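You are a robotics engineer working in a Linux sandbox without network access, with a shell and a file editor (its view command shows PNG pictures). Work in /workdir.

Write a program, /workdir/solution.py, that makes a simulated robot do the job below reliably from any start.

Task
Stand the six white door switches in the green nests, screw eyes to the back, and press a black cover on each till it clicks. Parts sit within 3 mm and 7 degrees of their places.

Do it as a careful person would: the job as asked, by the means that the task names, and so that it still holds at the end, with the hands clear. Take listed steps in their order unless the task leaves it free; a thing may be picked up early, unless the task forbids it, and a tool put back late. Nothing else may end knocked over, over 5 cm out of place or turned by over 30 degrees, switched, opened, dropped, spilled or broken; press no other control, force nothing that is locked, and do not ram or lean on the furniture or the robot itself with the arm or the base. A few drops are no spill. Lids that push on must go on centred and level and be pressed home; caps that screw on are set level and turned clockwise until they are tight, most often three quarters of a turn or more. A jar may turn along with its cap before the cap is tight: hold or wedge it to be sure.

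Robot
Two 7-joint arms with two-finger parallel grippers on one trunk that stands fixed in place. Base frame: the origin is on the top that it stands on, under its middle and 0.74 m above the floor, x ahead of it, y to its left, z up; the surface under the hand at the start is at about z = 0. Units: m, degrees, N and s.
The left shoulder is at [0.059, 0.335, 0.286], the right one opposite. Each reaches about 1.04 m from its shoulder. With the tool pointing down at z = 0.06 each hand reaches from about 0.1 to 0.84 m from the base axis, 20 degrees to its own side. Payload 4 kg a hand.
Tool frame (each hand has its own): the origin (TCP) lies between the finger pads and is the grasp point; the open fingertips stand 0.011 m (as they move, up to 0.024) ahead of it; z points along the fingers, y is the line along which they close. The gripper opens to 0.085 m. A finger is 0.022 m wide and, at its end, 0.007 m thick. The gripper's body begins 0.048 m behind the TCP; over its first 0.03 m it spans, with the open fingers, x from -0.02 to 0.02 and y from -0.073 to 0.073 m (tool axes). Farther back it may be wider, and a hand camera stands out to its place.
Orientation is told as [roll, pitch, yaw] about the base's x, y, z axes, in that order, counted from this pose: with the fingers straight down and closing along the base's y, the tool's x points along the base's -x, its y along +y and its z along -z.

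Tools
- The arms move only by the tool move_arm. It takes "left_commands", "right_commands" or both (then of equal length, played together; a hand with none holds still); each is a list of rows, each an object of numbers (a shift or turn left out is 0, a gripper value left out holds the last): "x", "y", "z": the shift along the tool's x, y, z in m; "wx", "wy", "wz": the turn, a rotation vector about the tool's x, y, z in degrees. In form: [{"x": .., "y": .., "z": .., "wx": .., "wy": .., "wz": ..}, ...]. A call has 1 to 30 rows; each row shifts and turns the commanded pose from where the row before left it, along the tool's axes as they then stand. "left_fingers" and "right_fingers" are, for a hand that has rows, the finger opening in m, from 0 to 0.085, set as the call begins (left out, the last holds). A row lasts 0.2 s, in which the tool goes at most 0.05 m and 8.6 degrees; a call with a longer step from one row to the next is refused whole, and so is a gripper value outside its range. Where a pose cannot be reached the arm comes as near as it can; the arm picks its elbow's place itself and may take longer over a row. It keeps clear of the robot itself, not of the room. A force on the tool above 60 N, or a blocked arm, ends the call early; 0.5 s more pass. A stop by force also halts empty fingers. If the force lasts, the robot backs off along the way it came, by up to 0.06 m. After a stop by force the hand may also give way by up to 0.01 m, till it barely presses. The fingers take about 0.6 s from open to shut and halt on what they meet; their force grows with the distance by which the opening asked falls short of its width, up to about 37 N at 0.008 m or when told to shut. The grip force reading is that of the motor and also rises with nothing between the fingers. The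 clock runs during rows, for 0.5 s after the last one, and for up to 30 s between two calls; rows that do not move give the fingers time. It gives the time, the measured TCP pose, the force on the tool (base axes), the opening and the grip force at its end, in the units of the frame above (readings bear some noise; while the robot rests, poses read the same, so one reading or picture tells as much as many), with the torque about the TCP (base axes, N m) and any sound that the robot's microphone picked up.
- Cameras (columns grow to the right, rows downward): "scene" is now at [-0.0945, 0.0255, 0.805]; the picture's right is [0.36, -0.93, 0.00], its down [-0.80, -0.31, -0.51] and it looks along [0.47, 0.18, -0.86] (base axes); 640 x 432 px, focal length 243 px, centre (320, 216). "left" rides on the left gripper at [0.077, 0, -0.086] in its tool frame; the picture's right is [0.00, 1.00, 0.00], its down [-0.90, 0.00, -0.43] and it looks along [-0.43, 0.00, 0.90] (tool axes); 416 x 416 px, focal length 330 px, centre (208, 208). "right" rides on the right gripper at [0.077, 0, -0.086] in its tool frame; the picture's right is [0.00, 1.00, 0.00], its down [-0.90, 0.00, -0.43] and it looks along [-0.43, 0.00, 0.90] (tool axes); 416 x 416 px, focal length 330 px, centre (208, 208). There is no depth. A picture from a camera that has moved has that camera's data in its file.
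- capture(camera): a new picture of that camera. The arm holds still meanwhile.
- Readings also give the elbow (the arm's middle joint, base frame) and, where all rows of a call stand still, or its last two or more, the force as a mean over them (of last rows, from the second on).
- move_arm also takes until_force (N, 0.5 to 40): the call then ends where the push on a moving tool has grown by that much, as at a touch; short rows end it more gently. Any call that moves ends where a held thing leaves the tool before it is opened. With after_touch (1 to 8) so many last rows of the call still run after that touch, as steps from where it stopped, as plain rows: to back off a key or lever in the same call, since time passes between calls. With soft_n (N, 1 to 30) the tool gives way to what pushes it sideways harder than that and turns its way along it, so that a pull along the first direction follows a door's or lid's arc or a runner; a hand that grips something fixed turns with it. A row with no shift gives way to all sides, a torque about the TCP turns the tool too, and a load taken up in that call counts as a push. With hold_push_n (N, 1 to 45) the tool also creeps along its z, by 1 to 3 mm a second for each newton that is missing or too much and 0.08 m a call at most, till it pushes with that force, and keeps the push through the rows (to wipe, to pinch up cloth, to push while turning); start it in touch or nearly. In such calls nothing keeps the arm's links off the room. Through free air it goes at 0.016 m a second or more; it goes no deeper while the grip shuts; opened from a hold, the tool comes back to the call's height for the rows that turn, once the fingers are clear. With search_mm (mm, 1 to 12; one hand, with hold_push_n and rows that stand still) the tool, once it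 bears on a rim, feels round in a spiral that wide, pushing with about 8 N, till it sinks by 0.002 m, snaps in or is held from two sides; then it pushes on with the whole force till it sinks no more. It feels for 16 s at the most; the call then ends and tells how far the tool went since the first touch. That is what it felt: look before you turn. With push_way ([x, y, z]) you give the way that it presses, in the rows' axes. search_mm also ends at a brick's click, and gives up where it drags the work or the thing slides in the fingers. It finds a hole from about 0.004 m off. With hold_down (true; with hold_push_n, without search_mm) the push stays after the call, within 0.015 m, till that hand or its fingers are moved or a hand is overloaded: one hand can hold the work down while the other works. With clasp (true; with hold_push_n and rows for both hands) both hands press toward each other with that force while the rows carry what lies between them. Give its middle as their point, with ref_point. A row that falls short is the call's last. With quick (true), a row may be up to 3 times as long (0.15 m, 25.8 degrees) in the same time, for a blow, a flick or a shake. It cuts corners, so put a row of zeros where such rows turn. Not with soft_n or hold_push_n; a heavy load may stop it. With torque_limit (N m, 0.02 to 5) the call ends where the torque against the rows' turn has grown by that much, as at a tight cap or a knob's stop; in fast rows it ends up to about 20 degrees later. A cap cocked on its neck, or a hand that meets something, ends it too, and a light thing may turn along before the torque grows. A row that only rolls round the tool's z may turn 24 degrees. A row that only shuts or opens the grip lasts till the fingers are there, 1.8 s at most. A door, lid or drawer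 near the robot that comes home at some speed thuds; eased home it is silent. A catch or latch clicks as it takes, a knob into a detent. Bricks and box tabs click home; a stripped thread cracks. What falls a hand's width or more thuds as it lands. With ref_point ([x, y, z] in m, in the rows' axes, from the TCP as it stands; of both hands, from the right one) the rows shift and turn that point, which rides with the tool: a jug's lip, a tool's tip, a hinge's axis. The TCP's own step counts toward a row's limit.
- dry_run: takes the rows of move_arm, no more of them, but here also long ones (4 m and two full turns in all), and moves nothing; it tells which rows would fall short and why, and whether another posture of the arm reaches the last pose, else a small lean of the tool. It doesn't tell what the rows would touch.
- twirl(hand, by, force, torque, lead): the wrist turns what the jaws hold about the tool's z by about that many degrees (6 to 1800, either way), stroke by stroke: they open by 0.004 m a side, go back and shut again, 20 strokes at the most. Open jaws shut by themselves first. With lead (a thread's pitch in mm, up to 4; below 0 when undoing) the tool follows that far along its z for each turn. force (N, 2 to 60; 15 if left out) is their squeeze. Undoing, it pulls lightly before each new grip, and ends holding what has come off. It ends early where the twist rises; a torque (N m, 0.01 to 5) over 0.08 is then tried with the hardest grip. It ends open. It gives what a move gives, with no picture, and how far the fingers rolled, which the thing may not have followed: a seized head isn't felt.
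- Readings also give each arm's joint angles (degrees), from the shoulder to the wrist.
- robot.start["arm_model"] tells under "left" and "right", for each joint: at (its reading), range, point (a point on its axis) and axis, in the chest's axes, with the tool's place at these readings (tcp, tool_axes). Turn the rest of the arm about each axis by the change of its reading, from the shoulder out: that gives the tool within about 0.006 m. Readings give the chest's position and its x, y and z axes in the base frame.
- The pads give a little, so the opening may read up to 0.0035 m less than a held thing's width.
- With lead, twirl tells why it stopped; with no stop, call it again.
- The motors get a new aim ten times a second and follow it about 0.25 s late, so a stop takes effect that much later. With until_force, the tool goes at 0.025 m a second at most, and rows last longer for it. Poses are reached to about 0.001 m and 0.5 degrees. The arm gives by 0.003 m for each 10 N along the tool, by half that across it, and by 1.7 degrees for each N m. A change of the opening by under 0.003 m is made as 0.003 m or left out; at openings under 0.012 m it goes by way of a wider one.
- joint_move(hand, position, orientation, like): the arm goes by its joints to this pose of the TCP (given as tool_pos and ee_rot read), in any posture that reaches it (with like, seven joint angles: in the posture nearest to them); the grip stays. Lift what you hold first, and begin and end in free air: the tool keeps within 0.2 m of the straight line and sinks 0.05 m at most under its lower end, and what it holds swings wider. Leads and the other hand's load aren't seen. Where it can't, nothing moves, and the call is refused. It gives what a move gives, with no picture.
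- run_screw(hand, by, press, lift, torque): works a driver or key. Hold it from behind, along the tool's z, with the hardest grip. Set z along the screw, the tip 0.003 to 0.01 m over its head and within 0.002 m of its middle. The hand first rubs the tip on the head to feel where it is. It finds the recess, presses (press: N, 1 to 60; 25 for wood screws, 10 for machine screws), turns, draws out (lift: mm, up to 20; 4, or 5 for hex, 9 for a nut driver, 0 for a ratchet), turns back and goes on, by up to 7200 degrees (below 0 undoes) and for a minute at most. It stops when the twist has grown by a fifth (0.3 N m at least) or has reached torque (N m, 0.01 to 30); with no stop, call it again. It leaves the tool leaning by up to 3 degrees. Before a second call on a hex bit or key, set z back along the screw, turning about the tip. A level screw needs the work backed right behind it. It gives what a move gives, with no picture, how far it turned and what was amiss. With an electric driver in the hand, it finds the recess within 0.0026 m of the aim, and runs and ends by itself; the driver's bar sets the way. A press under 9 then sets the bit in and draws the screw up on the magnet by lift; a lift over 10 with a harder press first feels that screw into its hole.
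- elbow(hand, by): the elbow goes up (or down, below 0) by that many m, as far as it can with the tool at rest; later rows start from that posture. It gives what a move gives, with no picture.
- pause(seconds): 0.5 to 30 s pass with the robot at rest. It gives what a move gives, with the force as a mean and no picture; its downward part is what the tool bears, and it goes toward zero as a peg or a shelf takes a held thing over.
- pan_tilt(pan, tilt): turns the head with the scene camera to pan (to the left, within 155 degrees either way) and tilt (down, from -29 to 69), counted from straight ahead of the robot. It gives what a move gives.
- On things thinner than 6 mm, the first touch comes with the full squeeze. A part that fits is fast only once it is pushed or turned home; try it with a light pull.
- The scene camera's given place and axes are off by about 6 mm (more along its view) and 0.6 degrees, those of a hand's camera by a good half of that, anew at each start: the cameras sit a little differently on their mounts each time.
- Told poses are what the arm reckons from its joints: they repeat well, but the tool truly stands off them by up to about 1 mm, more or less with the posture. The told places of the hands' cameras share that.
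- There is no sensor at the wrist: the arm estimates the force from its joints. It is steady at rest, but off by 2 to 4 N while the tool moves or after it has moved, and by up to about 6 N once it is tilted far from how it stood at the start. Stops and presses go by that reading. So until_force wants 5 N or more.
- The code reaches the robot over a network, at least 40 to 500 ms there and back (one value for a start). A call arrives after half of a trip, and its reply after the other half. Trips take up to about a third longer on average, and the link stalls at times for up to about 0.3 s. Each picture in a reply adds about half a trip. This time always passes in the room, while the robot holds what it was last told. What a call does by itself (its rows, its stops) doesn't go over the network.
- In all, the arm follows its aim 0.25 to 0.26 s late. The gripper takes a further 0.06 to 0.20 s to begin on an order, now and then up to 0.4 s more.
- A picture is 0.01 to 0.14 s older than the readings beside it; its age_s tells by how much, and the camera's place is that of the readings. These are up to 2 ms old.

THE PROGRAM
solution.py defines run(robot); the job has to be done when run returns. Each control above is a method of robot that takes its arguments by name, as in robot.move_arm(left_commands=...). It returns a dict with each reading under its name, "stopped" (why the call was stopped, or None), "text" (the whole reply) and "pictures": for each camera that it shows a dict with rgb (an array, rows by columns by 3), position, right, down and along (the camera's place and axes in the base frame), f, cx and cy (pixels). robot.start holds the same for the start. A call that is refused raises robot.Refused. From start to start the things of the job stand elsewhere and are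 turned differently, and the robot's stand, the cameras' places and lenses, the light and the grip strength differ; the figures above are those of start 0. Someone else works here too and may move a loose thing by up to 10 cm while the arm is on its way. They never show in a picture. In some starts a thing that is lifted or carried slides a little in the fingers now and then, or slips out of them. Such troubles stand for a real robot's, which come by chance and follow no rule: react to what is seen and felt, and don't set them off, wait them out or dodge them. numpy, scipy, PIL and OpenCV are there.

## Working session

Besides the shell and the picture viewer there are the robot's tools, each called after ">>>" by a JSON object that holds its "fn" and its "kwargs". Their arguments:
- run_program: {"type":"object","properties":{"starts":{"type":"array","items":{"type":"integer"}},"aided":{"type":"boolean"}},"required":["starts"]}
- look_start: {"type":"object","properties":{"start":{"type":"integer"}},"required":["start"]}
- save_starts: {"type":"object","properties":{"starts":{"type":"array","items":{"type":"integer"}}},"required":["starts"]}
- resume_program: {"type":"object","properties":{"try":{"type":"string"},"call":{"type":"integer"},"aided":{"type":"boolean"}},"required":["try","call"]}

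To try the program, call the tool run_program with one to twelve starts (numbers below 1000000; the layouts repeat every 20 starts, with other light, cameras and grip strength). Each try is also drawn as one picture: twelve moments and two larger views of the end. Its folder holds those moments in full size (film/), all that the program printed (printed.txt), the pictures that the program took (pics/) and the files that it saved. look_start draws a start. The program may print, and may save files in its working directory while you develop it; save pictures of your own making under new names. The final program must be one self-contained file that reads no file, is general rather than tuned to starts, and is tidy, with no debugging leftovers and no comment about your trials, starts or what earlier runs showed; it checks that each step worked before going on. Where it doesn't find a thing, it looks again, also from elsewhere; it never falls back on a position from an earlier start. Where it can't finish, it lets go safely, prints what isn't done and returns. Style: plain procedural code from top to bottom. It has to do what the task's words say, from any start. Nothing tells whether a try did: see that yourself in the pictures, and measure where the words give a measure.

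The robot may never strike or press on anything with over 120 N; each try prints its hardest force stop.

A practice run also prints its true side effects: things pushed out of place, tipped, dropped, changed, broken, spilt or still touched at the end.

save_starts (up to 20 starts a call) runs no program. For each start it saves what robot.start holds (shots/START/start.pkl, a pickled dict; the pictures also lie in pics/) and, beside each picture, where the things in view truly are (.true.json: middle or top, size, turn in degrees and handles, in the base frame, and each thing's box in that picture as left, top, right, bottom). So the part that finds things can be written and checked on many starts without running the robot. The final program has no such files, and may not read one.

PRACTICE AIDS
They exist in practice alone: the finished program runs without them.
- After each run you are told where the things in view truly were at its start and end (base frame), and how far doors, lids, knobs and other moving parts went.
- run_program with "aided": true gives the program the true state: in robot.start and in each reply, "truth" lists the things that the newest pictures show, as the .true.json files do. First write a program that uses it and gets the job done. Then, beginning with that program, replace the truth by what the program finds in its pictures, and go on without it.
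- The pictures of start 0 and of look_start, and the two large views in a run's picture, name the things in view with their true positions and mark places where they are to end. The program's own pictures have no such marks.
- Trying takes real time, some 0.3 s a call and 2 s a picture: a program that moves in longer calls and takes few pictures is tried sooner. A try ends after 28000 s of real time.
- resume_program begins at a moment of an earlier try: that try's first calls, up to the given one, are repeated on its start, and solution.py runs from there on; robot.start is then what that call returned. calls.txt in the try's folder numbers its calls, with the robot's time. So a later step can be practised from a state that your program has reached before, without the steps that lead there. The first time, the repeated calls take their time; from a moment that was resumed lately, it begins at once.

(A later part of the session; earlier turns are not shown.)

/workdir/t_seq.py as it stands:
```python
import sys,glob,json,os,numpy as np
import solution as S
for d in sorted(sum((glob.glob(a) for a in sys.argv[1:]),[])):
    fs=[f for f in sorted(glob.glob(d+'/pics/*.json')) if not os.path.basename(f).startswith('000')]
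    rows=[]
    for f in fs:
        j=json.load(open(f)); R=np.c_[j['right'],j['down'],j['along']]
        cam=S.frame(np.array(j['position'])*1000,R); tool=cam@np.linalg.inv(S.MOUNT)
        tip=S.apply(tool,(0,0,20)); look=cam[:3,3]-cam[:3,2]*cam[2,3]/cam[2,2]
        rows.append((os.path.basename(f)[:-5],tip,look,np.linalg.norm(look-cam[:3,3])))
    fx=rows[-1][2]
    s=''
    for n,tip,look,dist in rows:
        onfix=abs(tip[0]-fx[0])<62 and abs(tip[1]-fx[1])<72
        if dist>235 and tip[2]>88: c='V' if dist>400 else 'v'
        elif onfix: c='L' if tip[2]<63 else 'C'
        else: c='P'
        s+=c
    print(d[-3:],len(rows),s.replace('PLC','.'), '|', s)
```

View /tmp/a1.png

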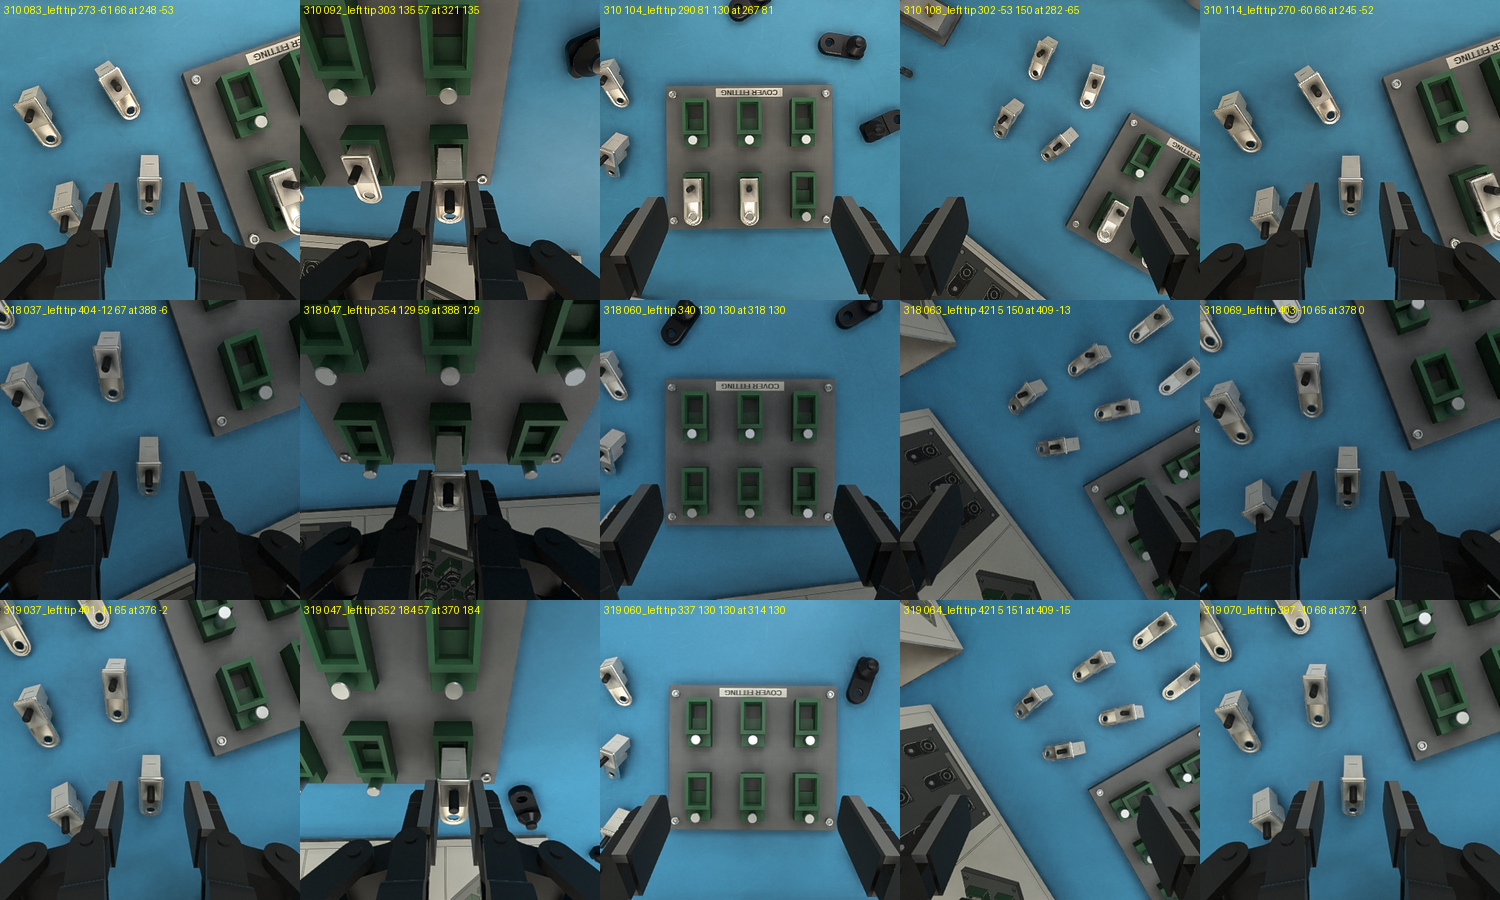

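View /tmp/a2.png

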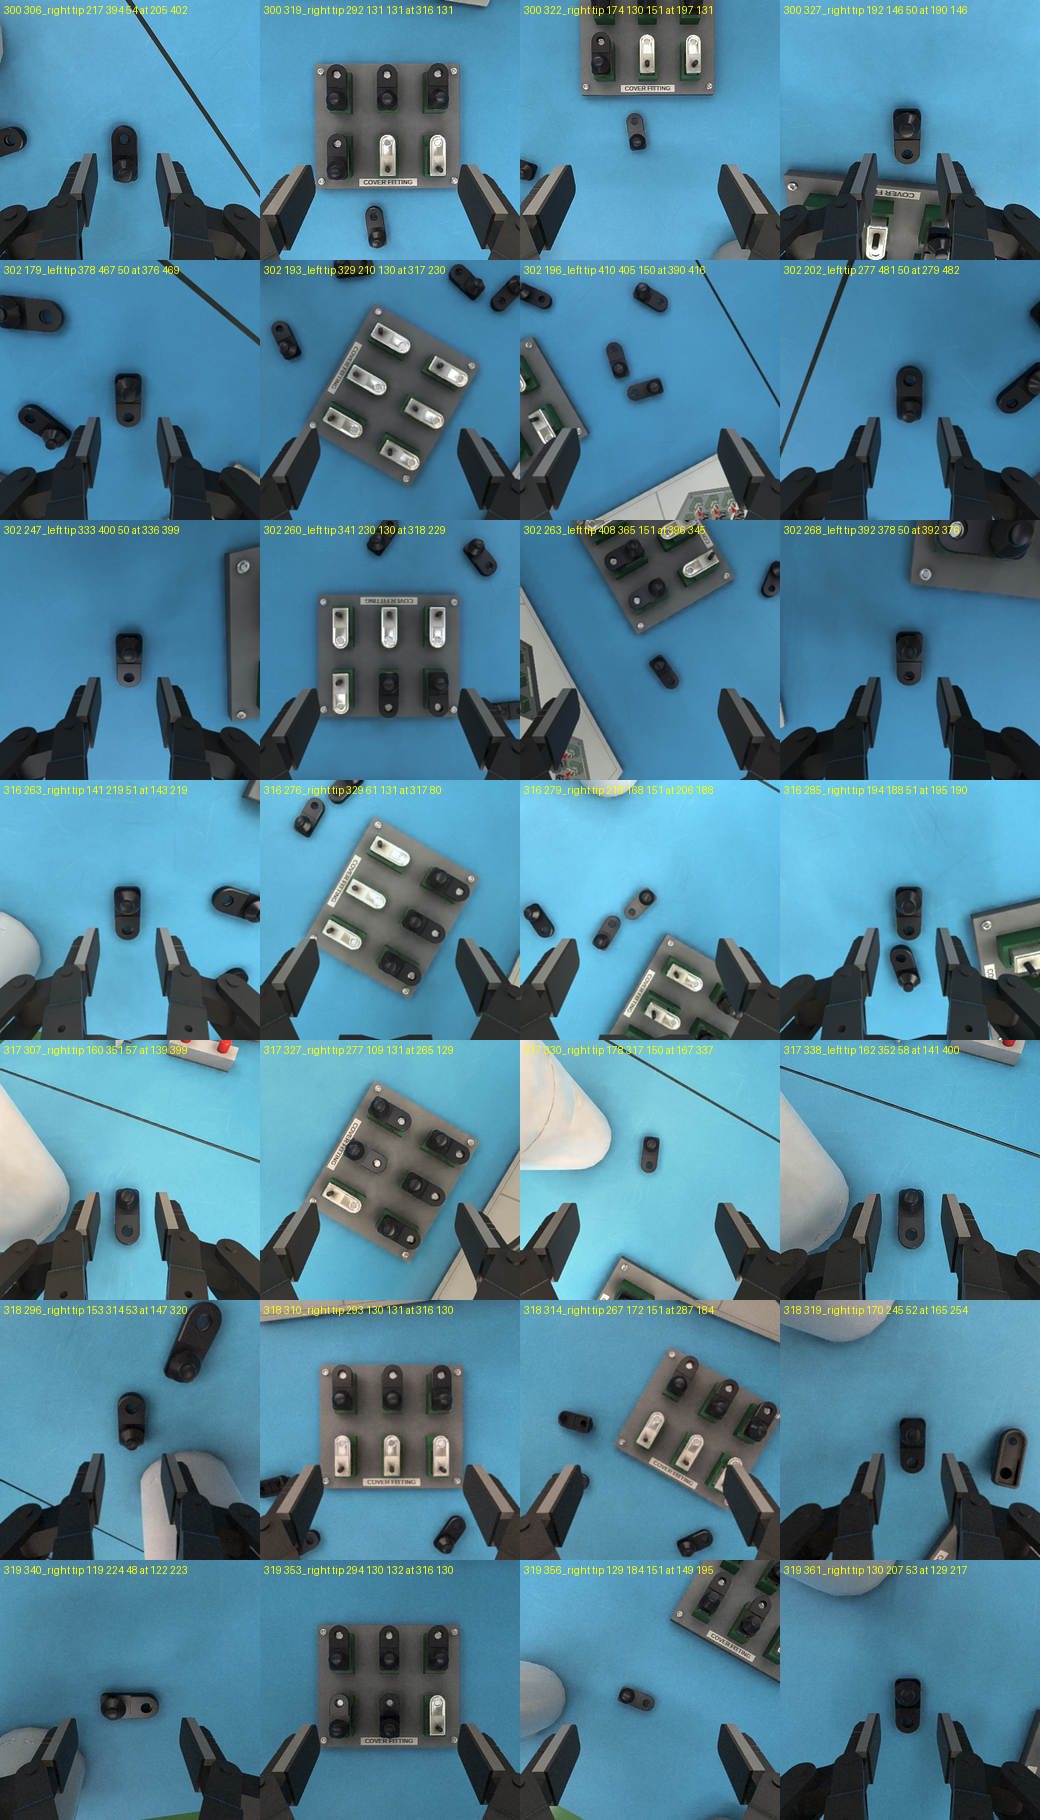

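View /tmp/a3.png

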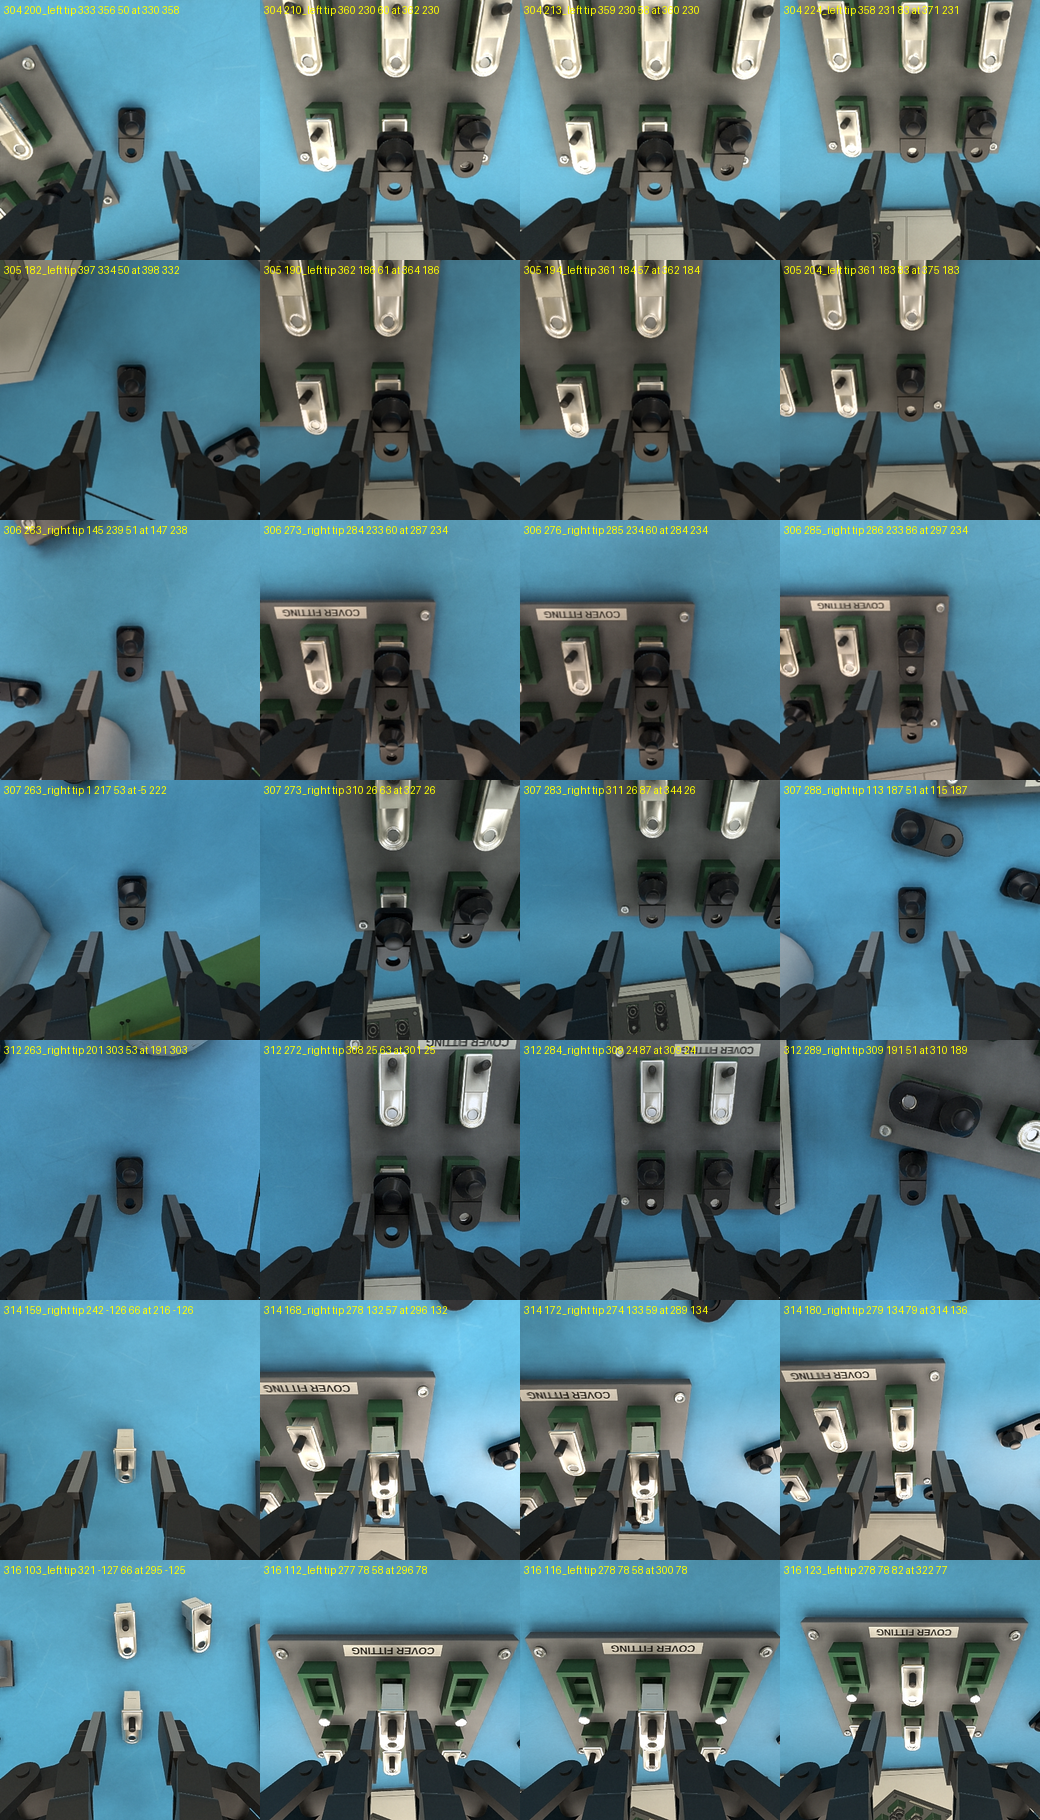

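```bash
cd /workdir; cp solution.py final_029.py; python3 t_seq.py 'runs/02[2-6]_*' | cut -d'|' -f1; grep -cE "LOST" runs/02[0-6]_*/log.txt | grep -v ":0"; cat src/5_debug.py; python3 build.py; sed -n 305,330p runs/029_start317/calls.txt | tr '\n' ';'
```

```text
205 8 VVVVVVVV 
208 8 VVVVVVVV 
205 66 VVVVVVVVVVVPLPPPPLPLPLPLLPPPPPvPPPLPLPvPLPPPPPLPvLPPPPPPLPPPPLPPPL 
210 70 VVVVVVVVVVVPvPPPPPPPPPPPPPPPPLPPvPPPPPPPLPLPPPPPPPPPLPPPPPvPPPPPPPPPPL 
212 48 VVVVVVVV.....VVV.......v 
213 50 VVVVVVVV....VVV.......Pv.v 
214 52 VVVVVVVV.....VVV.....Pv.Pv.v 
215 79 VVVVVVVV....VVV..PLLC.PCC.PvvPvPLLCPv.vVVVVVVvVvvvvvVVVVVVvvv 
216 48 VVVVVVVV.....VVV.......v 
217 53 VVVVVVVV.VVV..........PvvPv.v 
218 54 VVVVVVVVPLLC...VVV..PLLCPCCPv.PvPCCPCC.v 
219 52 VVVVVVVV....VVV..Pv.....Pv.v 
220 52 VVVVVVVV....VVV......Pv.Pv.v 
221 48 VVVVVVVV....vvv........v 
222 53 VVVVVVVVVVV......Pv....PLLCPv.v 
225 52 VVVVVVVV....VVV......Pv.vv.v 
215 50 VVVVVVVV....VVV.......Pv.v 
223 57 VVVVVVVVPLvv.....VVV.....PCCPvVPv.v 
224 51 VVVVVVVVvvv......PCC...PLLCPv.v 
226 50 VVVVVVVV..VVV.........Pv.v 
227 51 VVVVVVVV.....VVVPLLC..PCC..Pv.v 
228 53 VVVVVVVVVVVPLLC.........Pv.Pv.v 
229 50 VVVVVVVV.....VVV......Pv.v 
230 51 VVVVVVVV.....vvv....PLLC.Pv.v 
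231 50 VVVVVVVV....vvv......Pv..v 
232 48 VVVVVVVV.....VVV.......v 
233 51 VVVVVVVV....VVV..PLLC....Pv.v 
234 58 VVVVVVVV.....VVV...Pvv.Pvv.Pv.Pv.v 
235 55 VVVVVVVV..PLLC.VVV.......PvPvPv.v 
236 50 VVVVVVVV.....VVV.....PLLCPLLCv 
237 53 VVVVVVVV.VVV..........PvvPv.v 
238 52 VVVVVVVV....VVV......Pv.Pv.v 
239 52 VVVVVVVV....VVV....v.PLLC.Pv.v 
245 82 VVVVVVVV....vvv......Pv.vvVVVVVVvvVVVVVVvvvVVVVVVvvVVVVVVvVv 
runs/026_start234/log.txt:2
runs/026_start237/log.txt:1


# ---- debug
import pickle, time, traceback, os
DBG = Record(log=[], n=0, shown={}, verbose=bool(os.environ.get("VERB")), t0=time.time(), out=".", file=None)


def fmt(a):
    if isinstance(a, np.ndarray) and a.shape == (4, 4):
        R = a[:3, :3] @ DOWN if a[2, 2] < -0.3 and False else a[:3, :3]
        return "<%.1f %.1f %.1f|%.1f %.1f %.1f>" % (*a[:3, 3], *Rotation.from_matrix(R).as_euler("xyz", degrees=True))
    if isinstance(a, (list, tuple)):
        return "[" + " ".join(map(fmt, a)) + "]"
    if isinstance(a, np.ndarray):
        return "(" + " ".join("%g" % v for v in a.ravel()) + ")"
    return str(a)


def note(*a, quiet=False):
    if quiet: return
    line_ = "%3d %4d/%3d " % (DBG.n, time.time() - DBG.t0, time.process_time()) + " ".join(map(fmt, a))
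    if DBG.file: DBG.file.write(line_ + "\n"); DBG.file.flush()
    if DBG.verbose: print(line_)


def show(pic, shape, pose, blockers):
    if getattr(DBG, "pic", None) is not pic:
        DBG.pic = pic
        DBG.im = cv2.resize((255 * np.clip(pic.rgb[..., ::-1] / 255, 0, 1) ** 0.7).astype(np.uint8), None, fx=2, fy=2, interpolation=cv2.INTER_CUBIC)
    i = visible(pic, shape, pose, blockers)
    for u, v in (project(pic, apply(inv(pic.camera) @ pose, shape.points[i])) + 0.5) * 2:
        DBG.im[int(v), int(u)] = (0, 255, 255) if shape is FIXTURE else (0, 0, 255)
    cv2.imwrite(f"{DBG.out}/fit_{getattr(pic, 'n', 0):03d}.jpg", DBG.im, [cv2.IMWRITE_JPEG_QUALITY, 92])


class Recorder:
    def __init__(self, robot):
        self.robot, self.start, self.Refused = robot, robot.start, robot.Refused
        self.f = open("record.pkl", "wb")
        self.dump("start", {}, robot.start)

    def dump(self, name, kw, reply):
        r = {k: v for k, v in reply.items() if k != "pictures"}
        r["pictures"] = {c: {**p, "rgb": cv2.imencode(".png", p["rgb"])[1]} for c, p in reply.get("pictures", {}).items()}
        pickle.dump((name, kw, r), self.f); self.f.flush()

    def __getattr__(self, name):
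        def call(**kw):
            reply = getattr(self.robot, name)(**kw)
            DBG.n += 1
            self.dump(name, kw, reply)
            return reply
        return call


_picture = picture


def picture(*a):
    pic = _picture(*a)
    pic.n = DBG.n
    return pic


class Stop(Exception): pass


_run = run


def run(robot):
    try: _run(robot)
    except Stop: print("stopped early")


def debug_begin(robot):
    DBG.n = 0
    DBG.file = open(f"{DBG.out}/log.txt", "w")
    return robot if getattr(robot, "replay", False) is True else Recorder(robot)
1584 lines
305 494.5 s dry_run;306 496.6 s move_arm;307 499.8 s move_arm;308 501.0 s move_arm;309 502.3 s move_arm;310 502.7 s dry_run;311 504.5 s move_arm;312 505.9 s move_arm;313 506.1 s capture;314 507.9 s dry_run;315 512.5 s move_arm;316 513.7 s move_arm;317 514.0 s dry_run;318 515.7 s move_arm;319 516.1 s dry_run;320 521.9 s move_arm;321 522.2 s capture;322 523.7 s move_arm;323 525.5 s move_arm;324 526.7 s move_arm;325 528.0 s move_arm;326 528.4 s dry_run;327 532.5 s move_arm;328 534.3 s move_arm;329 534.6 s capture;330 537.5 s move_arm;
```

```bash
cd /workdir; grep -n -B14 -A12 "LOST" runs/026_start237/log.txt | cut -c1-260; echo ------; grep -n -B8 -A8 "LOST" runs/026_start234/log.txt | cut -c1-260; cat rp.py
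```

```text
187-256  745/ 84   refit fixture 0.81 <266.6 129.9 0.8|-0.1 -0.1 0.1>
188-259  752/ 84     move right 5 {'until_force': 8} <235.8 130.0 60.0|-180.0 -0.1 -179.8> err (0.1 0.3 1.7) 0.3 F [-0.8 1.1 3.6] w 22.4 None 
189-259  752/ 84   touch (0.1 0.3 2.7) [-0.8 1.1 3.6] 436.3 
190-260  771/ 84     move right 5 {'hold_push_n': 30, 'search_mm': 3, 'push_way': [-0.0009791544923066463, 0.0006303550633785572, 0.9999993219542571]} <235.8 130.0 60.0|-180.0 -0.1 -179.8> err (-0.6 -1.1 -1.6) 1.4 F [-1.0 0.2 3.9] w 22.4 stopped in row 5 (righ
191-260  771/ 84   work in 447.3 ):_it_sank_and_bears_again,_or_i snap
192-260  771/ 84   pressed (-0.6 -1.1 -0.6) [-1.0 0.2 3.9] snap
193-264  778/ 85   refit fixture 0.78 <266.7 129.6 0.9|-0.1 -0.0 -0.0>
194-264  778/ 85   in nest cover 4 0.77 (-0.15 0.93 0.29 -0.61 0.58 4.4)
195-264  778/ 85   level 4 0.0 48 -0.52 1541
196-265  785/ 88 PLAN cover right nest None part <158.0 357.6 0.0|0.0 0.0 -65.9> tool <166.6 338.4 25.7|180.0 -50.0 114.1> to <148.1 41.0 2.0|0.0 0.0 45.0> 22.4 29 lean 50 50
197-269  789/ 88   see cover 0.71 [0.81 [0.7 1.0 0.0] 0.4] <158.8 356.2 0.0|0.0 0.0 -65.8>
198-272  794/ 88   grip 22.4 42.1 err (0.2 0.1 0.5)
199-273  795/ 88     move right 3 {} <167.4 336.9 70.7|180.0 -50.0 114.2> err (-0 -0.1 0.3) 0.3 F [1.4 -3.5 1.6] w 0.0 stopped in row 3 (right hand): the held thing left the tool; the commanded pose is now the measured one 
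200-273  795/ 88 DELIVERY FAILED
201:273  795/ 88 LOST False <167.4 336.8 71.0|179.9 -50.0 114.0>
202-279  805/ 89   refit fixture 0.78 <267.2 129.8 1.3|-0.1 -0.1 -0.0>
203-279  805/ 90   level 0 0.0 47 -0.29 1053
204-279  805/ 90   level 1 0.0 46 -0.46 1047
205-279  805/ 90   level 2 0.0 46 -0.3 1049
206-279  805/ 90   level 3 0.0 61 -0.24 1056
207-279  805/ 90   level 4 0.0 68 -0.33 1042
208-279  805/ 90   level 5 0.0 189 0.3 1026
209-282  813/ 91   see cover 0.71 [0.85 [0.78 0.98 0.0] -0.3] <158.9 353.2 0.0|0.0 0.0 -66.3>
210-283  816/ 92     dry run right 16 row 3 (row 3: the arm would meet the robot's body; short by 0.02 m and 4.0 degrees; another posture of the arm reaches the last pose)
211-286  822/ 92 PLAN cover left nest None part <158.9 353.2 0.0|0.0 0.0 -66.3> tool <166.1 336.7 27.1|180.0 -42.0 113.7> to <149.2 159.8 2.0|0.0 0.0 0.0> 22.4 29 lean 42 42
212-290  828/ 93   see cover 0.71 [0.85 [0.73 1.0 0.0] -0.0] <158.3 353.6 0.0|0.0 0.0 -66.2>
213-293  832/ 93   grip 22.4 41.8 err (-0.9 -0.5 0.3)
------
145-195  565/ 70   in nest cover 1 0.74 (0.9 0.45 -0.52 0.44 -0.18 -0.28)
146-195  565/ 70   level 1 0.0 56 -0.49 1577
147-199  574/ 71 PLAN cover right nest 2 part <184.5 181.4 0.0|0.0 0.0 -37.0> tool <182.1 183.2 25.9|-180.0 0.0 143.0> to <363.0 26.2 33.8|-0.2 -0.1 0.1> 22.4 37 lean 0 0
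148-202  580/ 71     move right 22 {} <182.1 183.2 70.9|180.0 0.0 143.0> err (-1.3 0.7 1.8) 0.4 F [-0.5 -0.2 -0.5] w 37.5 None 
149-204  583/ 71   see cover 0.79 [0.78 [0.7 0.98 0.0] -0.1] <185.0 181.1 0.0|0.0 0.0 -37.0>
150-207  587/ 71   grip 22.3 35.2 err (0.2 0.4 0.5)
151-210  591/ 71     move right 12 {} <359.8 26.3 105.2|-179.8 0.1 -179.9> err (-173.6 91.6 0.2) 4.8 F [-1.3 0.8 -1.7] w 0.0 stopped in row 6 (right hand): the held thing left the tool; the commanded pose is now the measured one 
152-210  591/ 71 DELIVERY FAILED
153:210  591/ 71 LOST False <186.2 117.9 105.4|-179.9 0.0 175.3>
154-216  599/ 72   refit fixture 0.84 <316.3 79.9 0.8|-0.1 -0.1 0.1>
155-216  599/ 73   level 0 0.0 54 -0.34 1006
156-216  600/ 73   level 1 0.0 55 -0.44 1007
157-216  600/ 73   level 2 0.0 231 0.42 1025
158-216  600/ 73   level 3 0.0 241 0.27 1023
159-216  600/ 73   level 4 0.0 251 0.19 1005
160-216  600/ 73   level 5 0.0 232 0.35 1013
161-219  604/ 73   see cover 0.73 [0.77 [0.79 0.97 0.0] -0.4] <188.2 33.2 0.0|0.0 0.0 -71.0>
--
178-243  648/ 78   refit fixture 0.8 <316.6 79.7 0.1|-0.1 -0.1 0.1>
179-243  648/ 78   in nest cover 2 0.7 (-0.34 -0.03 -0.37 -0.67 0.34 -0.12)
180-243  648/ 78   level 2 0.0 63 -0.42 1497
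181-244  650/ 79 PLAN cover right nest 3 part <188.2 33.2 0.0|0.0 0.0 -71.0> tool <187.2 36.1 25.9|180.0 0.0 109.0> to <288.7 133.7 32.9|-0.1 -0.1 0.1> 22.4 37 lean 0 0
182-247  654/ 79   see cover 0.73 [0.74 [0.68 0.99 0.0] -0.4] <188.2 33.3 0.0|0.0 0.0 -70.7>
183-250  657/ 79   grip 22.3 34.7 err (-0.1 0.1 0.1)
184-253  661/ 79     move right 12 {} <285.5 133.7 103.9|-179.9 0.1 -179.9> err (-72.3 -67.6 -23.5) 49.6 F [-0.5 -0.8 -0.6] w 0.0 stopped in row 4 (right hand): the held thing left the tool; the commanded pose is now the measured one 
185-253  661/ 79 DELIVERY FAILED
186:253  661/ 79 LOST False <213.2 66.1 80.4|-179.8 -0.1 130.5>
187-259  668/ 80   refit fixture 0.83 <316.4 79.6 0.5|-0.1 -0.2 0.1>
188-259  668/ 80   level 0 0.0 55 -0.34 1007
189-259  668/ 80   level 1 0.0 54 -0.48 1003
190-259  668/ 80   level 2 0.0 52 -0.29 1035
191-259  668/ 80   level 3 0.0 240 0.27 1016
192-259  668/ 81   level 4 0.0 249 0.19 989
193-259  668/ 81   level 5 0.0 229 0.35 1019
194-262  673/ 82   see cover 0.67 [0.73 [0.8 0.99 0.0] -0.0] <203.1 42.0 0.0|0.0 0.0 -60.8>
import pickle,sys,os,re,importlib.util,numpy as np,cv2
def load_mod(path='/workdir/solution.py'):
    sp=importlib.util.spec_from_file_location('sol',path); m=importlib.util.module_from_spec(sp); sp.loader.exec_module(m); return m
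def record(d):
    out=[]
    with open(d+'/record.pkl','rb') as f:
        while True:
            try: n,k,r=pickle.load(f)
            except Exception: break
            for p in r['pictures'].values(): p['rgb']=cv2.imdecode(p['rgb'],1)
            out.append((n,k,r))
    return out
class End(BaseException): pass
class Replay:
    replay=True
    class Refused(Exception): pass
    def __init__(s,rec,stop=None): s.rec=rec; s.i=0; s.start=rec[0][2]; s.stop=stop or len(rec)-1
    def __getattr__(s,name):
        def call(**kw):
            s.i+=1; s.mod.DBG.n=s.i
            if s.i>s.stop or s.rec[s.i][0]!=name: raise End(f'{s.i} {name}')
            return s.rec[s.i][2]
        return call
def replay(d,stop=None,mod=None,verbose=False):
    S=load_mod(mod or d+'/solution.py'); R=Replay(record(d),stop); R.mod=S
    os.makedirs('/tmp/rp',exist_ok=True); S.DBG.out='/tmp/rp'; S.DBG.verbose=verbose
    try: S.run(R)
    except End as e: print('replay ended',e)
    return S
def mounts(S,d):
    m={}
    for l in open(d+'/log.txt'):
        g=re.match(r'.* calibrate (\w+) \S+ \((.*)\)',l)
        if g: m.setdefault(g[1],[]).append(np.array(g[2].split(),float))
    return {h:S.MOUNT@S.nudge(np.mean(m[h][-2:],0)) if h in m else S.MOUNT for h in S.SIDE}
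def pics(S,d,which=None):
    S.job.mount=mounts(S,d); S.job.held=None; out={}
    class Rb:
        def capture(s,camera): return s.r
    S.job.robot=Rb()
    for i,(n,k,r) in enumerate(record(d)):
        if 'left_tool_pos' in r: S.job.reading=r
        if n=='capture' and (which is None or i in which):
            S.job.robot.r=r; S.DBG.n=i; out[i]=S.capture(k['camera'])
    return out
```

>>> {"fn": "run_program", "kwargs": {"starts": [310,318,319,302,316,300], "aided": true}}

```text
start 310: the program ran to its end; ended at 434 s after 292 calls; force stops 0; side effects: none; picture: runs/030_start310/film.png
truly, at the start (base frame, m): white door switch middle [0.192, -0.061, 0.008], turned 13.0 degrees; white door switch middle [0.192, -0.126, 0.008], turned 1.0 degrees; white door switch middle [0.272, -0.063, 0.008], turned -20.0 degrees; white door switch middle [0.272, -0.126, 0.008], turned -4.0 degrees; white door switch middle [0.352, -0.063, 0.008], turned -20.0 degrees; white door switch middle [0.352, -0.126, 0.008], turned 7.0 degrees; black switch cover middle [0.014, 0.16, 0.008], turned -26.0 degrees; black switch cover middle [0.152, 0.179, 0.008], turned -99.0 degrees; black switch cover middle [0.273, 0.303, 0.008], turned 5.0 degrees; black switch cover middle [0.422, 0.335, 0.008], turned -94.0 degrees; black switch cover middle [0.238, 0.225, 0.008], turned 115.0 degrees; black switch cover middle [0.106, 0.08, 0.008], turned -55.0 degrees; leaflet middle [0.54, 0.068, 0.133], turned -100.0 degrees; leaflet middle [0.417, 0.71, 0.133], turned -90.0 degrees; fourth cover tip middle [0.423, 0.349, 0.018], slid to 0.0 (shut 0.0, open 0.004); fifth switch plunger middle [0.355, -0.064, 0.031], slid to 0.0 (shut 0.0, open 0.008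)
truly, at the end (base frame, m): white door switch middle [0.239, 0.08, 0.024], turned 0.0 degrees; white door switch middle [0.239, 0.135, 0.024], turned 0.0 degrees; white door switch middle [0.313, 0.135, 0.024], turned 1.0 degrees; white door switch middle [0.313, 0.08, 0.024], turned 0.0 degrees; white door switch middle [0.313, 0.026, 0.024], turned 0.0 degrees; black switch cover middle [0.239, 0.081, 0.041], turned 0.0 degrees; black switch cover middle [0.239, 0.135, 0.041], turned 0.0 degrees; black switch cover middle [0.313, 0.08, 0.041], turned 0.0 degrees; black switch cover middle [0.313, 0.134, 0.041], turned 0.0 degrees; black switch cover middle [0.313, 0.026, 0.041], turned 0.0 degrees; black switch cover middle [0.238, 0.025, 0.041], turned -1.0 degrees; leaflet middle [0.487, -0.43, 0.133], turned -90.0 degrees; leaflet middle [0.417, 0.71, 0.133], turned -90.0 degrees; yellow slider middle [0.338, -0.29, 0.008], turned -100.0 degrees; white terminal base middle [0.283, -0.315, 0.014], turned -82.0 degrees; steel spring middle [0.283, -0.255, 0.007], turned -90.0 degrees
truly, parts that move: fourth cover tip slides from 0 (shut) to 4 (open) mm: 0 at the start, 0 to 0 on the way, 0 at the end; fifth switch plunger slides from 0 (shut) to 8 (open) mm: 0 at the start, 0 to 7.4 on the way, 0 at the end; third cover tip slides from 0 (shut) to 4 (open) mm: 0 at the start, 0 to 0 on the way, 0 at the end; second cover tip slides from 0 (shut) to 4 (open) mm: 0 at the start, 0 to 0 on the way, 0 at the end; fifth cover tip slides from 0 (shut) to 4 (open) mm: 0 at the start, 0 to 0 on the way, 0 at the end; sixth cover tip slides from 0 (shut) to 4 (open) mm: 0 at the start, 0 to 0 on the way, 0 at the end; first cover tip slides from 0 (shut) to 4 (open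) mm: 0 at the start, 0 to 0 on the way, 0 at the end; first switch plunger slides from 0 (shut) to 8 (open) mm: 0 at the start, 0 to 7.7 on the way, 0 at the end
Every nest has its switch.
Every nest has its cover.

start 318: the program ran to its end; ended at 541 s after 318 calls; force stops 0; side effects: none; picture: runs/030_start318/film.png
truly, at the start (base frame, m): white door switch middle [0.242, -0.011, 0.008], turned 13.0 degrees; white door switch middle [0.242, -0.076, 0.008], turned 1.0 degrees; white door switch middle [0.322, -0.013, 0.008], turned -20.0 degrees; white door switch middle [0.322, -0.076, 0.008], turned -4.0 degrees; white door switch middle [0.402, -0.013, 0.008], turned -20.0 degrees; white door switch middle [0.402, -0.076, 0.008], turned 7.0 degrees; black switch cover middle [0.173, 0.243, 0.008], turned -61.0 degrees; black switch cover middle [0.186, 0.056, 0.008], turned -35.0 degrees; black switch cover middle [0.157, 0.313, 0.008], turned -44.0 degrees; black switch cover middle [0.429, 0.391, 0.008], turned -19.0 degrees; black switch cover middle [0.213, 0.405, 0.008], turned 73.0 degrees; black switch cover middle [0.363, 0.331, 0.008], turned 172.0 degrees; fifth switch plunger middle [0.405, -0.014, 0.031], slid to 0.0 (shut 0.0, open 0.008); third switch plunger middle [0.325, -0.014, 0.031], slid to 0.0 (shut 0.0, open 0.008); sixth switch plunger middle [0.406, -0.075, 0.031], slid to 0.0 (shut 0.0, open 0.008); fourth switch plunger middle [0.326, -0.076, 0.031], slid to 0.0 (shut 0.0, open 0.008)
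truly, at the end (base frame, m): white door switch middle [0.289, 0.076, 0.024], turned 0.0 degrees; white door switch middle [0.288, 0.131, 0.024], turned 0.0 degrees; white door switch middle [0.362, 0.184, 0.024], turned 0.0 degrees; white door switch middle [0.289, 0.185, 0.024], turned 0.0 degrees; white door switch middle [0.363, 0.13, 0.024], turned 0.0 degrees; white door switch middle [0.362, 0.077, 0.024], turned 0.0 degrees; black switch cover middle [0.289, 0.185, 0.041], turned 0.0 degrees; black switch cover middle [0.288, 0.131, 0.041], turned 0.0 degrees; black switch cover middle [0.289, 0.076, 0.041], turned 0.0 degrees; black switch cover middle [0.362, 0.184, 0.041], turned 0.0 degrees; black switch cover middle [0.362, 0.077, 0.041], turned 0.0 degrees; black switch cover middle [0.363, 0.13, 0.041], turned 0.0 degrees; leaflet middle [0.537, -0.38, 0.133], turned -90.0 degrees; leaflet middle [0.466, 0.76, 0.133], turned -90.0 degrees; yellow slider middle [0.388, -0.24, 0.008], turned -100.0 degrees; white terminal base middle [0.333, -0.265, 0.014], turned -82.0 degrees
truly, parts that move: fifth switch plunger slides from 0 (shut) to 8 (open) mm: 0 at the start, 0 to 0 on the way, 0 at the end; third switch plunger slides from 0 (shut) to 8 (open) mm: 0 at the start, 0 to 0 on the way, 0 at the end; sixth switch plunger slides from 0 (shut) to 8 (open) mm: 0 at the start, 0 to 0 on the way, 0 at the end; fourth switch plunger slides from 0 (shut) to 8 (open) mm: 0 at the start, 0 to 0 on the way, 0 at the end; fourth cover tip slides from 0 (shut) to 4 (open) mm: 0 at the start, 0 to 0 on the way, 0 at the end; sixth cover tip slides from 0 (shut) to 4 (open) mm: 0 at the start, 0 to 0 on the way, 0 at the end; fifth cover tip slides from 0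 (shut) to 4 (open) mm: 0 at the start, 0 to 0 on the way, 0 at the end; second cover tip slides from 0 (shut) to 4 (open) mm: 0 at the start, 0 to 0 on the way, 0 at the end
Every nest has its switch.
Every nest has its cover.

start 319: the program ran to its end; ended at 553 s after 326 calls; force stops 0; side effects: none; picture: runs/030_start319/film.png
truly, at the start (base frame, m): white door switch middle [0.242, -0.011, 0.008], turned 13.0 degrees; white door switch middle [0.242, -0.076, 0.008], turned 1.0 degrees; white door switch middle [0.322, -0.013, 0.008], turned -20.0 degrees; white door switch middle [0.322, -0.076, 0.008], turned -4.0 degrees; white door switch middle [0.402, -0.013, 0.008], turned -20.0 degrees; white door switch middle [0.402, -0.076, 0.008], turned 7.0 degrees; black switch cover middle [0.431, 0.25, 0.008], turned -156.0 degrees; black switch cover middle [0.351, 0.309, 0.008], turned 1.0 degrees; black switch cover middle [0.239, 0.246, 0.008], turned -20.0 degrees; black switch cover middle [0.357, 0.396, 0.008], turned 17.0 degrees; black switch cover middle [0.109, 0.226, 0.008], turned -103.0 degrees; black switch cover middle [0.521, 0.372, 0.008], turned 92.0 degrees; fifth switch plunger middle [0.405, -0.014, 0.031], slid to 0.0 (shut 0.0, open 0.008); third switch plunger middle [0.325, -0.014, 0.031], slid to 0.0 (shut 0.0, open 0.008); sixth switch plunger middle [0.406, -0.075, 0.031], slid to 0.0 (shut 0.0, open 0.008); fourth switch plunger middle [0.326, -0.076, 0.031], slid to 0.0 (shut 0.0, open 0.008)
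truly, at the end (base frame, m): white door switch middle [0.288, 0.076, 0.024], turned 0.0 degrees; white door switch middle [0.289, 0.13, 0.024], turned 0.0 degrees; white door switch middle [0.363, 0.077, 0.024], turned 0.0 degrees; white door switch middle [0.288, 0.184, 0.024], turned 0.0 degrees; white door switch middle [0.363, 0.184, 0.024], turned 0.0 degrees; black switch cover middle [0.288, 0.184, 0.041], turned 0.0 degrees; black switch cover middle [0.363, 0.077, 0.041], turned 0.0 degrees; black switch cover middle [0.288, 0.13, 0.041], turned 0.0 degrees; black switch cover middle [0.363, 0.129, 0.041], turned 0.0 degrees; black switch cover middle [0.288, 0.076, 0.041], turned 0.0 degrees; black switch cover middle [0.363, 0.184, 0.041], turned 0.0 degrees; leaflet middle [0.537, -0.38, 0.133], turned -90.0 degrees; leaflet middle [0.467, 0.76, 0.133], turned -90.0 degrees; yellow slider middle [0.388, -0.24, 0.008], turned -100.0 degrees; white terminal base middle [0.333, -0.265, 0.014], turned -82.0 degrees; black plunger middle [0.263, -0.283, 0.035], turned -90.0 degrees
truly, parts that move: fifth switch plunger slides from 0 (shut) to 8 (open) mm: 0 at the start, 0 to 0 on the way, 0 at the end; third switch plunger slides from 0 (shut) to 8 (open) mm: 0 at the start, 0 to 0 on the way, 0 at the end; sixth switch plunger slides from 0 (shut) to 8 (open) mm: 0 at the start, 0 to 7.7 on the way, 0 at the end; fourth switch plunger slides from 0 (shut) to 8 (open) mm: 0 at the start, 0 to 0 on the way, 0 at the end; fourth cover tip slides from 0 (shut) to 4 (open) mm: 0 at the start, 0 to 0 on the way, 0 at the end; second cover tip slides from 0 (shut) to 4 (open) mm: 0 at the start, 0 to 0 on the way, 0 at the end; sixth cover tip slides from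 0 (shut) to 4 (open) mm: 0 at the start, 0 to 0 on the way, 0 at the end; third cover tip slides from 0 (shut) to 4 (open) mm: 0 at the start, 0 to 0 on the way, 0 at the end
Every nest has its switch.
Every nest has its cover.

start 302: the program ran to its end; ended at 502 s after 309 calls; force stops 0; side effects: none; picture: runs/030_start302/film.png
truly, at the start (base frame, m): white door switch middle [0.242, 0.089, 0.008], turned 13.0 degrees; white door switch middle [0.242, 0.024, 0.008], turned 1.0 degrees; white door switch middle [0.322, 0.087, 0.008], turned -20.0 degrees; white door switch middle [0.322, 0.024, 0.008], turned -4.0 degrees; white door switch middle [0.402, 0.087, 0.008], turned -20.0 degrees; white door switch middle [0.402, 0.024, 0.008], turned 7.0 degrees; black switch cover middle [0.169, 0.223, 0.008], turned 145.0 degrees; black switch cover middle [0.378, 0.465, 0.008], turned -55.0 degrees; black switch cover middle [0.198, 0.346, 0.008], turned 37.0 degrees; black switch cover middle [0.329, 0.401, 0.008], turned 167.0 degrees; black switch cover middle [0.28, 0.483, 0.008], turned 29.0 degrees; fifth switch plunger middle [0.405, 0.086, 0.031], slid to 0.0 (shut 0.0, open 0.008); sixth switch plunger middle [0.406, 0.025, 0.031], slid to 0.0 (shut 0.0, open 0.008); third switch plunger middle [0.325, 0.086, 0.031], slid to 0.0 (shut 0.0, open 0.008); second cover tip middle [0.37, 0.477, 0.018], slid to 0.0 (shut 0.0, open 0.004); fourth switch plunger middle [0.326, 0.024, 0.031], slid to 0.0 (shut 0.0, open 0.008)
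truly, at the end (base frame, m): white door switch middle [0.288, 0.177, 0.024], turned 0.0 degrees; white door switch middle [0.363, 0.23, 0.024], turned 0.0 degrees; white door switch middle [0.363, 0.284, 0.024], turned 0.0 degrees; white door switch middle [0.363, 0.176, 0.024], turned 0.0 degrees; black switch cover middle [0.288, 0.23, 0.041], turned 0.0 degrees; black switch cover middle [0.363, 0.23, 0.041], turned 0.0 degrees; black switch cover middle [0.288, 0.177, 0.041], turned 0.0 degrees; black switch cover middle [0.288, 0.283, 0.041], turned -1.0 degrees; black switch cover middle [0.363, 0.176, 0.041], turned 0.0 degrees; black switch cover middle [0.363, 0.284, 0.041], turned 0.0 degrees; leaflet middle [0.537, -0.28, 0.133], turned -90.0 degrees; white terminal base middle [0.333, -0.165, 0.014], turned -82.0 degrees; black plunger middle [0.263, -0.183, 0.035], turned -90.0 degrees; yellow slider middle [0.388, -0.14, 0.008], turned -100.0 degrees; leaflet middle [0.467, 0.86, 0.133], turned -90.0 degrees; brass contact middle [0.263, -0.141, 0.02], turned -90.0 degrees
truly, parts that move: fifth switch plunger slides from 0 (shut) to 8 (open) mm: 0 at the start, 0 to 7.8 on the way, 0 at the end; sixth switch plunger slides from 0 (shut) to 8 (open) mm: 0 at the start, 0 to 0 on the way, 0 at the end; third switch plunger slides from 0 (shut) to 8 (open) mm: 0 at the start, 0 to 7.5 on the way, 0 at the end; second cover tip slides from 0 (shut) to 4 (open) mm: 0 at the start, 0 to 0 on the way, 0 at the end; fourth switch plunger slides from 0 (shut) to 8 (open) mm: 0 at the start, 0 to 0 on the way, 0 at the end; fifth cover tip slides from 0 (shut) to 4 (open) mm: 0 at the start, 0 to 0 on the way, 0 at the end; third cover tip slides from 0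 (shut) to 4 (open) mm: 0 at the start, 0 to 0 on the way, 0 at the end; fourth cover tip slides from 0 (shut) to 4 (open) mm: 0 at the start, 0 to 0 on the way, 0 at the end
Every nest has its switch.
Every nest has its cover.

start 316: the program ran to its end; ended at 539 s after 317 calls; force stops 0; side effects: none; picture: runs/030_start316/film.png
truly, at the start (base frame, m): white door switch middle [0.242, -0.061, 0.008], turned 13.0 degrees; white door switch middle [0.242, -0.126, 0.008], turned 1.0 degrees; white door switch middle [0.322, -0.063, 0.008], turned -20.0 degrees; white door switch middle [0.322, -0.126, 0.008], turned -4.0 degrees; white door switch middle [0.402, -0.063, 0.008], turned -20.0 degrees; white door switch middle [0.402, -0.126, 0.008], turned 7.0 degrees; black switch cover middle [0.087, 0.096, 0.008], turned -26.0 degrees; black switch cover middle [0.309, 0.291, 0.008], turned 25.0 degrees; black switch cover middle [0.174, 0.129, 0.008], turned 89.0 degrees; black switch cover middle [0.357, 0.345, 0.008], turned 177.0 degrees; black switch cover middle [0.359, 0.237, 0.008], turned 168.0 degrees; black switch cover middle [0.137, 0.217, 0.008], turned -163.0 degrees; fifth switch plunger middle [0.405, -0.064, 0.031], slid to 0.0 (shut 0.0, open 0.008); leaflet middle [0.595, 0.054, 0.133], turned -83.0 degrees; sixth switch plunger middle [0.406, -0.125, 0.031], slid to 0.0 (shut 0.0, open 0.008); fourth cover tip middle [0.371, 0.344, 0.018], slid to 0.0 (shut 0.0, open 0.004)
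truly, at the end (base frame, m): white door switch middle [0.289, 0.133, 0.024], turned -3.0 degrees; white door switch middle [0.362, 0.026, 0.024], turned 0.0 degrees; white door switch middle [0.289, 0.08, 0.024], turned 0.0 degrees; white door switch middle [0.363, 0.134, 0.024], turned 0.0 degrees; white door switch middle [0.362, 0.08, 0.024], turned 0.0 degrees; black switch cover middle [0.288, 0.027, 0.041], turned 0.0 degrees; black switch cover middle [0.362, 0.08, 0.041], turned 0.0 degrees; black switch cover middle [0.289, 0.08, 0.041], turned 0.0 degrees; black switch cover middle [0.363, 0.134, 0.041], turned 1.0 degrees; black switch cover middle [0.362, 0.026, 0.041], turned 0.0 degrees; black switch cover middle [0.289, 0.133, 0.041], turned -3.0 degrees; leaflet middle [0.537, -0.43, 0.133], turned -90.0 degrees; leaflet middle [0.467, 0.71, 0.133], turned -90.0 degrees; yellow slider middle [0.388, -0.29, 0.008], turned -100.0 degrees; white terminal base middle [0.333, -0.315, 0.014], turned -82.0 degrees; black plunger middle [0.263, -0.333, 0.035], turned -90.0 degrees
truly, parts that move: fifth switch plunger slides from 0 (shut) to 8 (open) mm: 0 at the start, 0 to 0 on the way, 0 at the end; sixth switch plunger slides from 0 (shut) to 8 (open) mm: 0 at the start, 0 to 0 on the way, 0 at the end; fourth cover tip slides from 0 (shut) to 4 (open) mm: 0 at the start, 0 to 0 on the way, 0 at the end; fifth cover tip slides from 0 (shut) to 4 (open) mm: 0 at the start, 0 to 0 on the way, 0 at the end; third cover tip slides from 0 (shut) to 4 (open) mm: 0 at the start, 0 to 0 on the way, 0 at the end; sixth cover tip slides from 0 (shut) to 4 (open) mm: 0 at the start, 0 to 0 on the way, 0 at the end; first cover tip slides from 0 (shut) to 4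 (open) mm: 0 at the start, 0 to 0 on the way, 0 at the end; second switch plunger slides from 0 (shut) to 8 (open) mm: 0 at the start, 0 to 0 on the way, 0 at the end
Every nest has its switch.
Every nest has its cover.

start 300: the program ran to its end; ended at 538 s after 359 calls; force stops 0; side effects: none; picture: runs/030_start300/film.png
truly, at the start (base frame, m): white door switch middle [0.242, -0.011, 0.008], turned 13.0 degrees; white door switch middle [0.242, -0.076, 0.008], turned 1.0 degrees; white door switch middle [0.322, -0.013, 0.008], turned -20.0 degrees; white door switch middle [0.322, -0.076, 0.008], turned -4.0 degrees; white door switch middle [0.402, -0.013, 0.008], turned -20.0 degrees; white door switch middle [0.402, -0.076, 0.008], turned 7.0 degrees; black switch cover middle [0.402, 0.386, 0.008], turned -137.0 degrees; black switch cover middle [0.221, 0.388, 0.008], turned 145.0 degrees; black switch cover middle [0.321, 0.422, 0.008], turned 117.0 degrees; black switch cover middle [0.381, 0.287, 0.008], turned 33.0 degrees; black switch cover middle [0.211, 0.242, 0.008], turned -86.0 degrees; black switch cover middle [0.149, 0.305, 0.008], turned 71.0 degrees; first cover tip middle [0.412, 0.395, 0.018], slid to 0.0 (shut 0.0, open 0.004); fifth switch plunger middle [0.405, -0.014, 0.031], slid to 0.0 (shut 0.0, open 0.008); third switch plunger middle [0.325, -0.014, 0.031], slid to 0.0 (shut 0.0, open 0.008); fourth cover tip middle [0.37, 0.28, 0.018], slid to 0.0 (shut 0.0, open 0.004)
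truly, at the end (base frame, m): white door switch middle [0.289, 0.075, 0.024], turned -3.0 degrees; white door switch middle [0.289, 0.131, 0.024], turned 0.0 degrees; white door switch middle [0.363, 0.077, 0.024], turned 0.0 degrees; white door switch middle [0.363, 0.184, 0.024], turned 0.0 degrees; white door switch middle [0.363, 0.13, 0.024], turned 0.0 degrees; black switch cover middle [0.363, 0.184, 0.041], turned 0.0 degrees; black switch cover middle [0.289, 0.131, 0.041], turned 0.0 degrees; black switch cover middle [0.363, 0.13, 0.041], turned 0.0 degrees; black switch cover middle [0.363, 0.077, 0.041], turned 0.0 degrees; black switch cover middle [0.288, 0.184, 0.041], turned 0.0 degrees; black switch cover middle [0.289, 0.075, 0.041], turned -3.0 degrees; leaflet middle [0.537, -0.38, 0.133], turned -90.0 degrees; leaflet middle [0.467, 0.76, 0.133], turned -90.0 degrees; yellow slider middle [0.388, -0.24, 0.008], turned -100.0 degrees; white terminal base middle [0.333, -0.265, 0.014], turned -82.0 degrees; black plunger middle [0.263, -0.283, 0.035], turned -90.0 degrees
truly, parts that move: first cover tip slides from 0 (shut) to 4 (open) mm: 0 at the start, 0 to 0 on the way, 0 at the end; fifth switch plunger slides from 0 (shut) to 8 (open) mm: 0 at the start, 0 to 0 on the way, 0 at the end; third switch plunger slides from 0 (shut) to 8 (open) mm: 0 at the start, 0 to 0 on the way, 0 at the end; fourth cover tip slides from 0 (shut) to 4 (open) mm: 0 at the start, 0 to 0 on the way, 0 at the end; third cover tip slides from 0 (shut) to 4 (open) mm: 0 at the start, 0 to 0 on the way, 0 at the end; sixth cover tip slides from 0 (shut) to 4 (open) mm: 0 at the start, 0 to 0 on the way, 0 at the end; fifth cover tip slides from 0 (shut) to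 4 (open) mm: 0 at the start, 0 to 0 on the way, 0 at the end; second switch plunger slides from 0 (shut) to 8 (open) mm: 0 at the start, 0 to 0 on the way, 0 at the end
Every nest has its switch.
Every nest has its cover.
```

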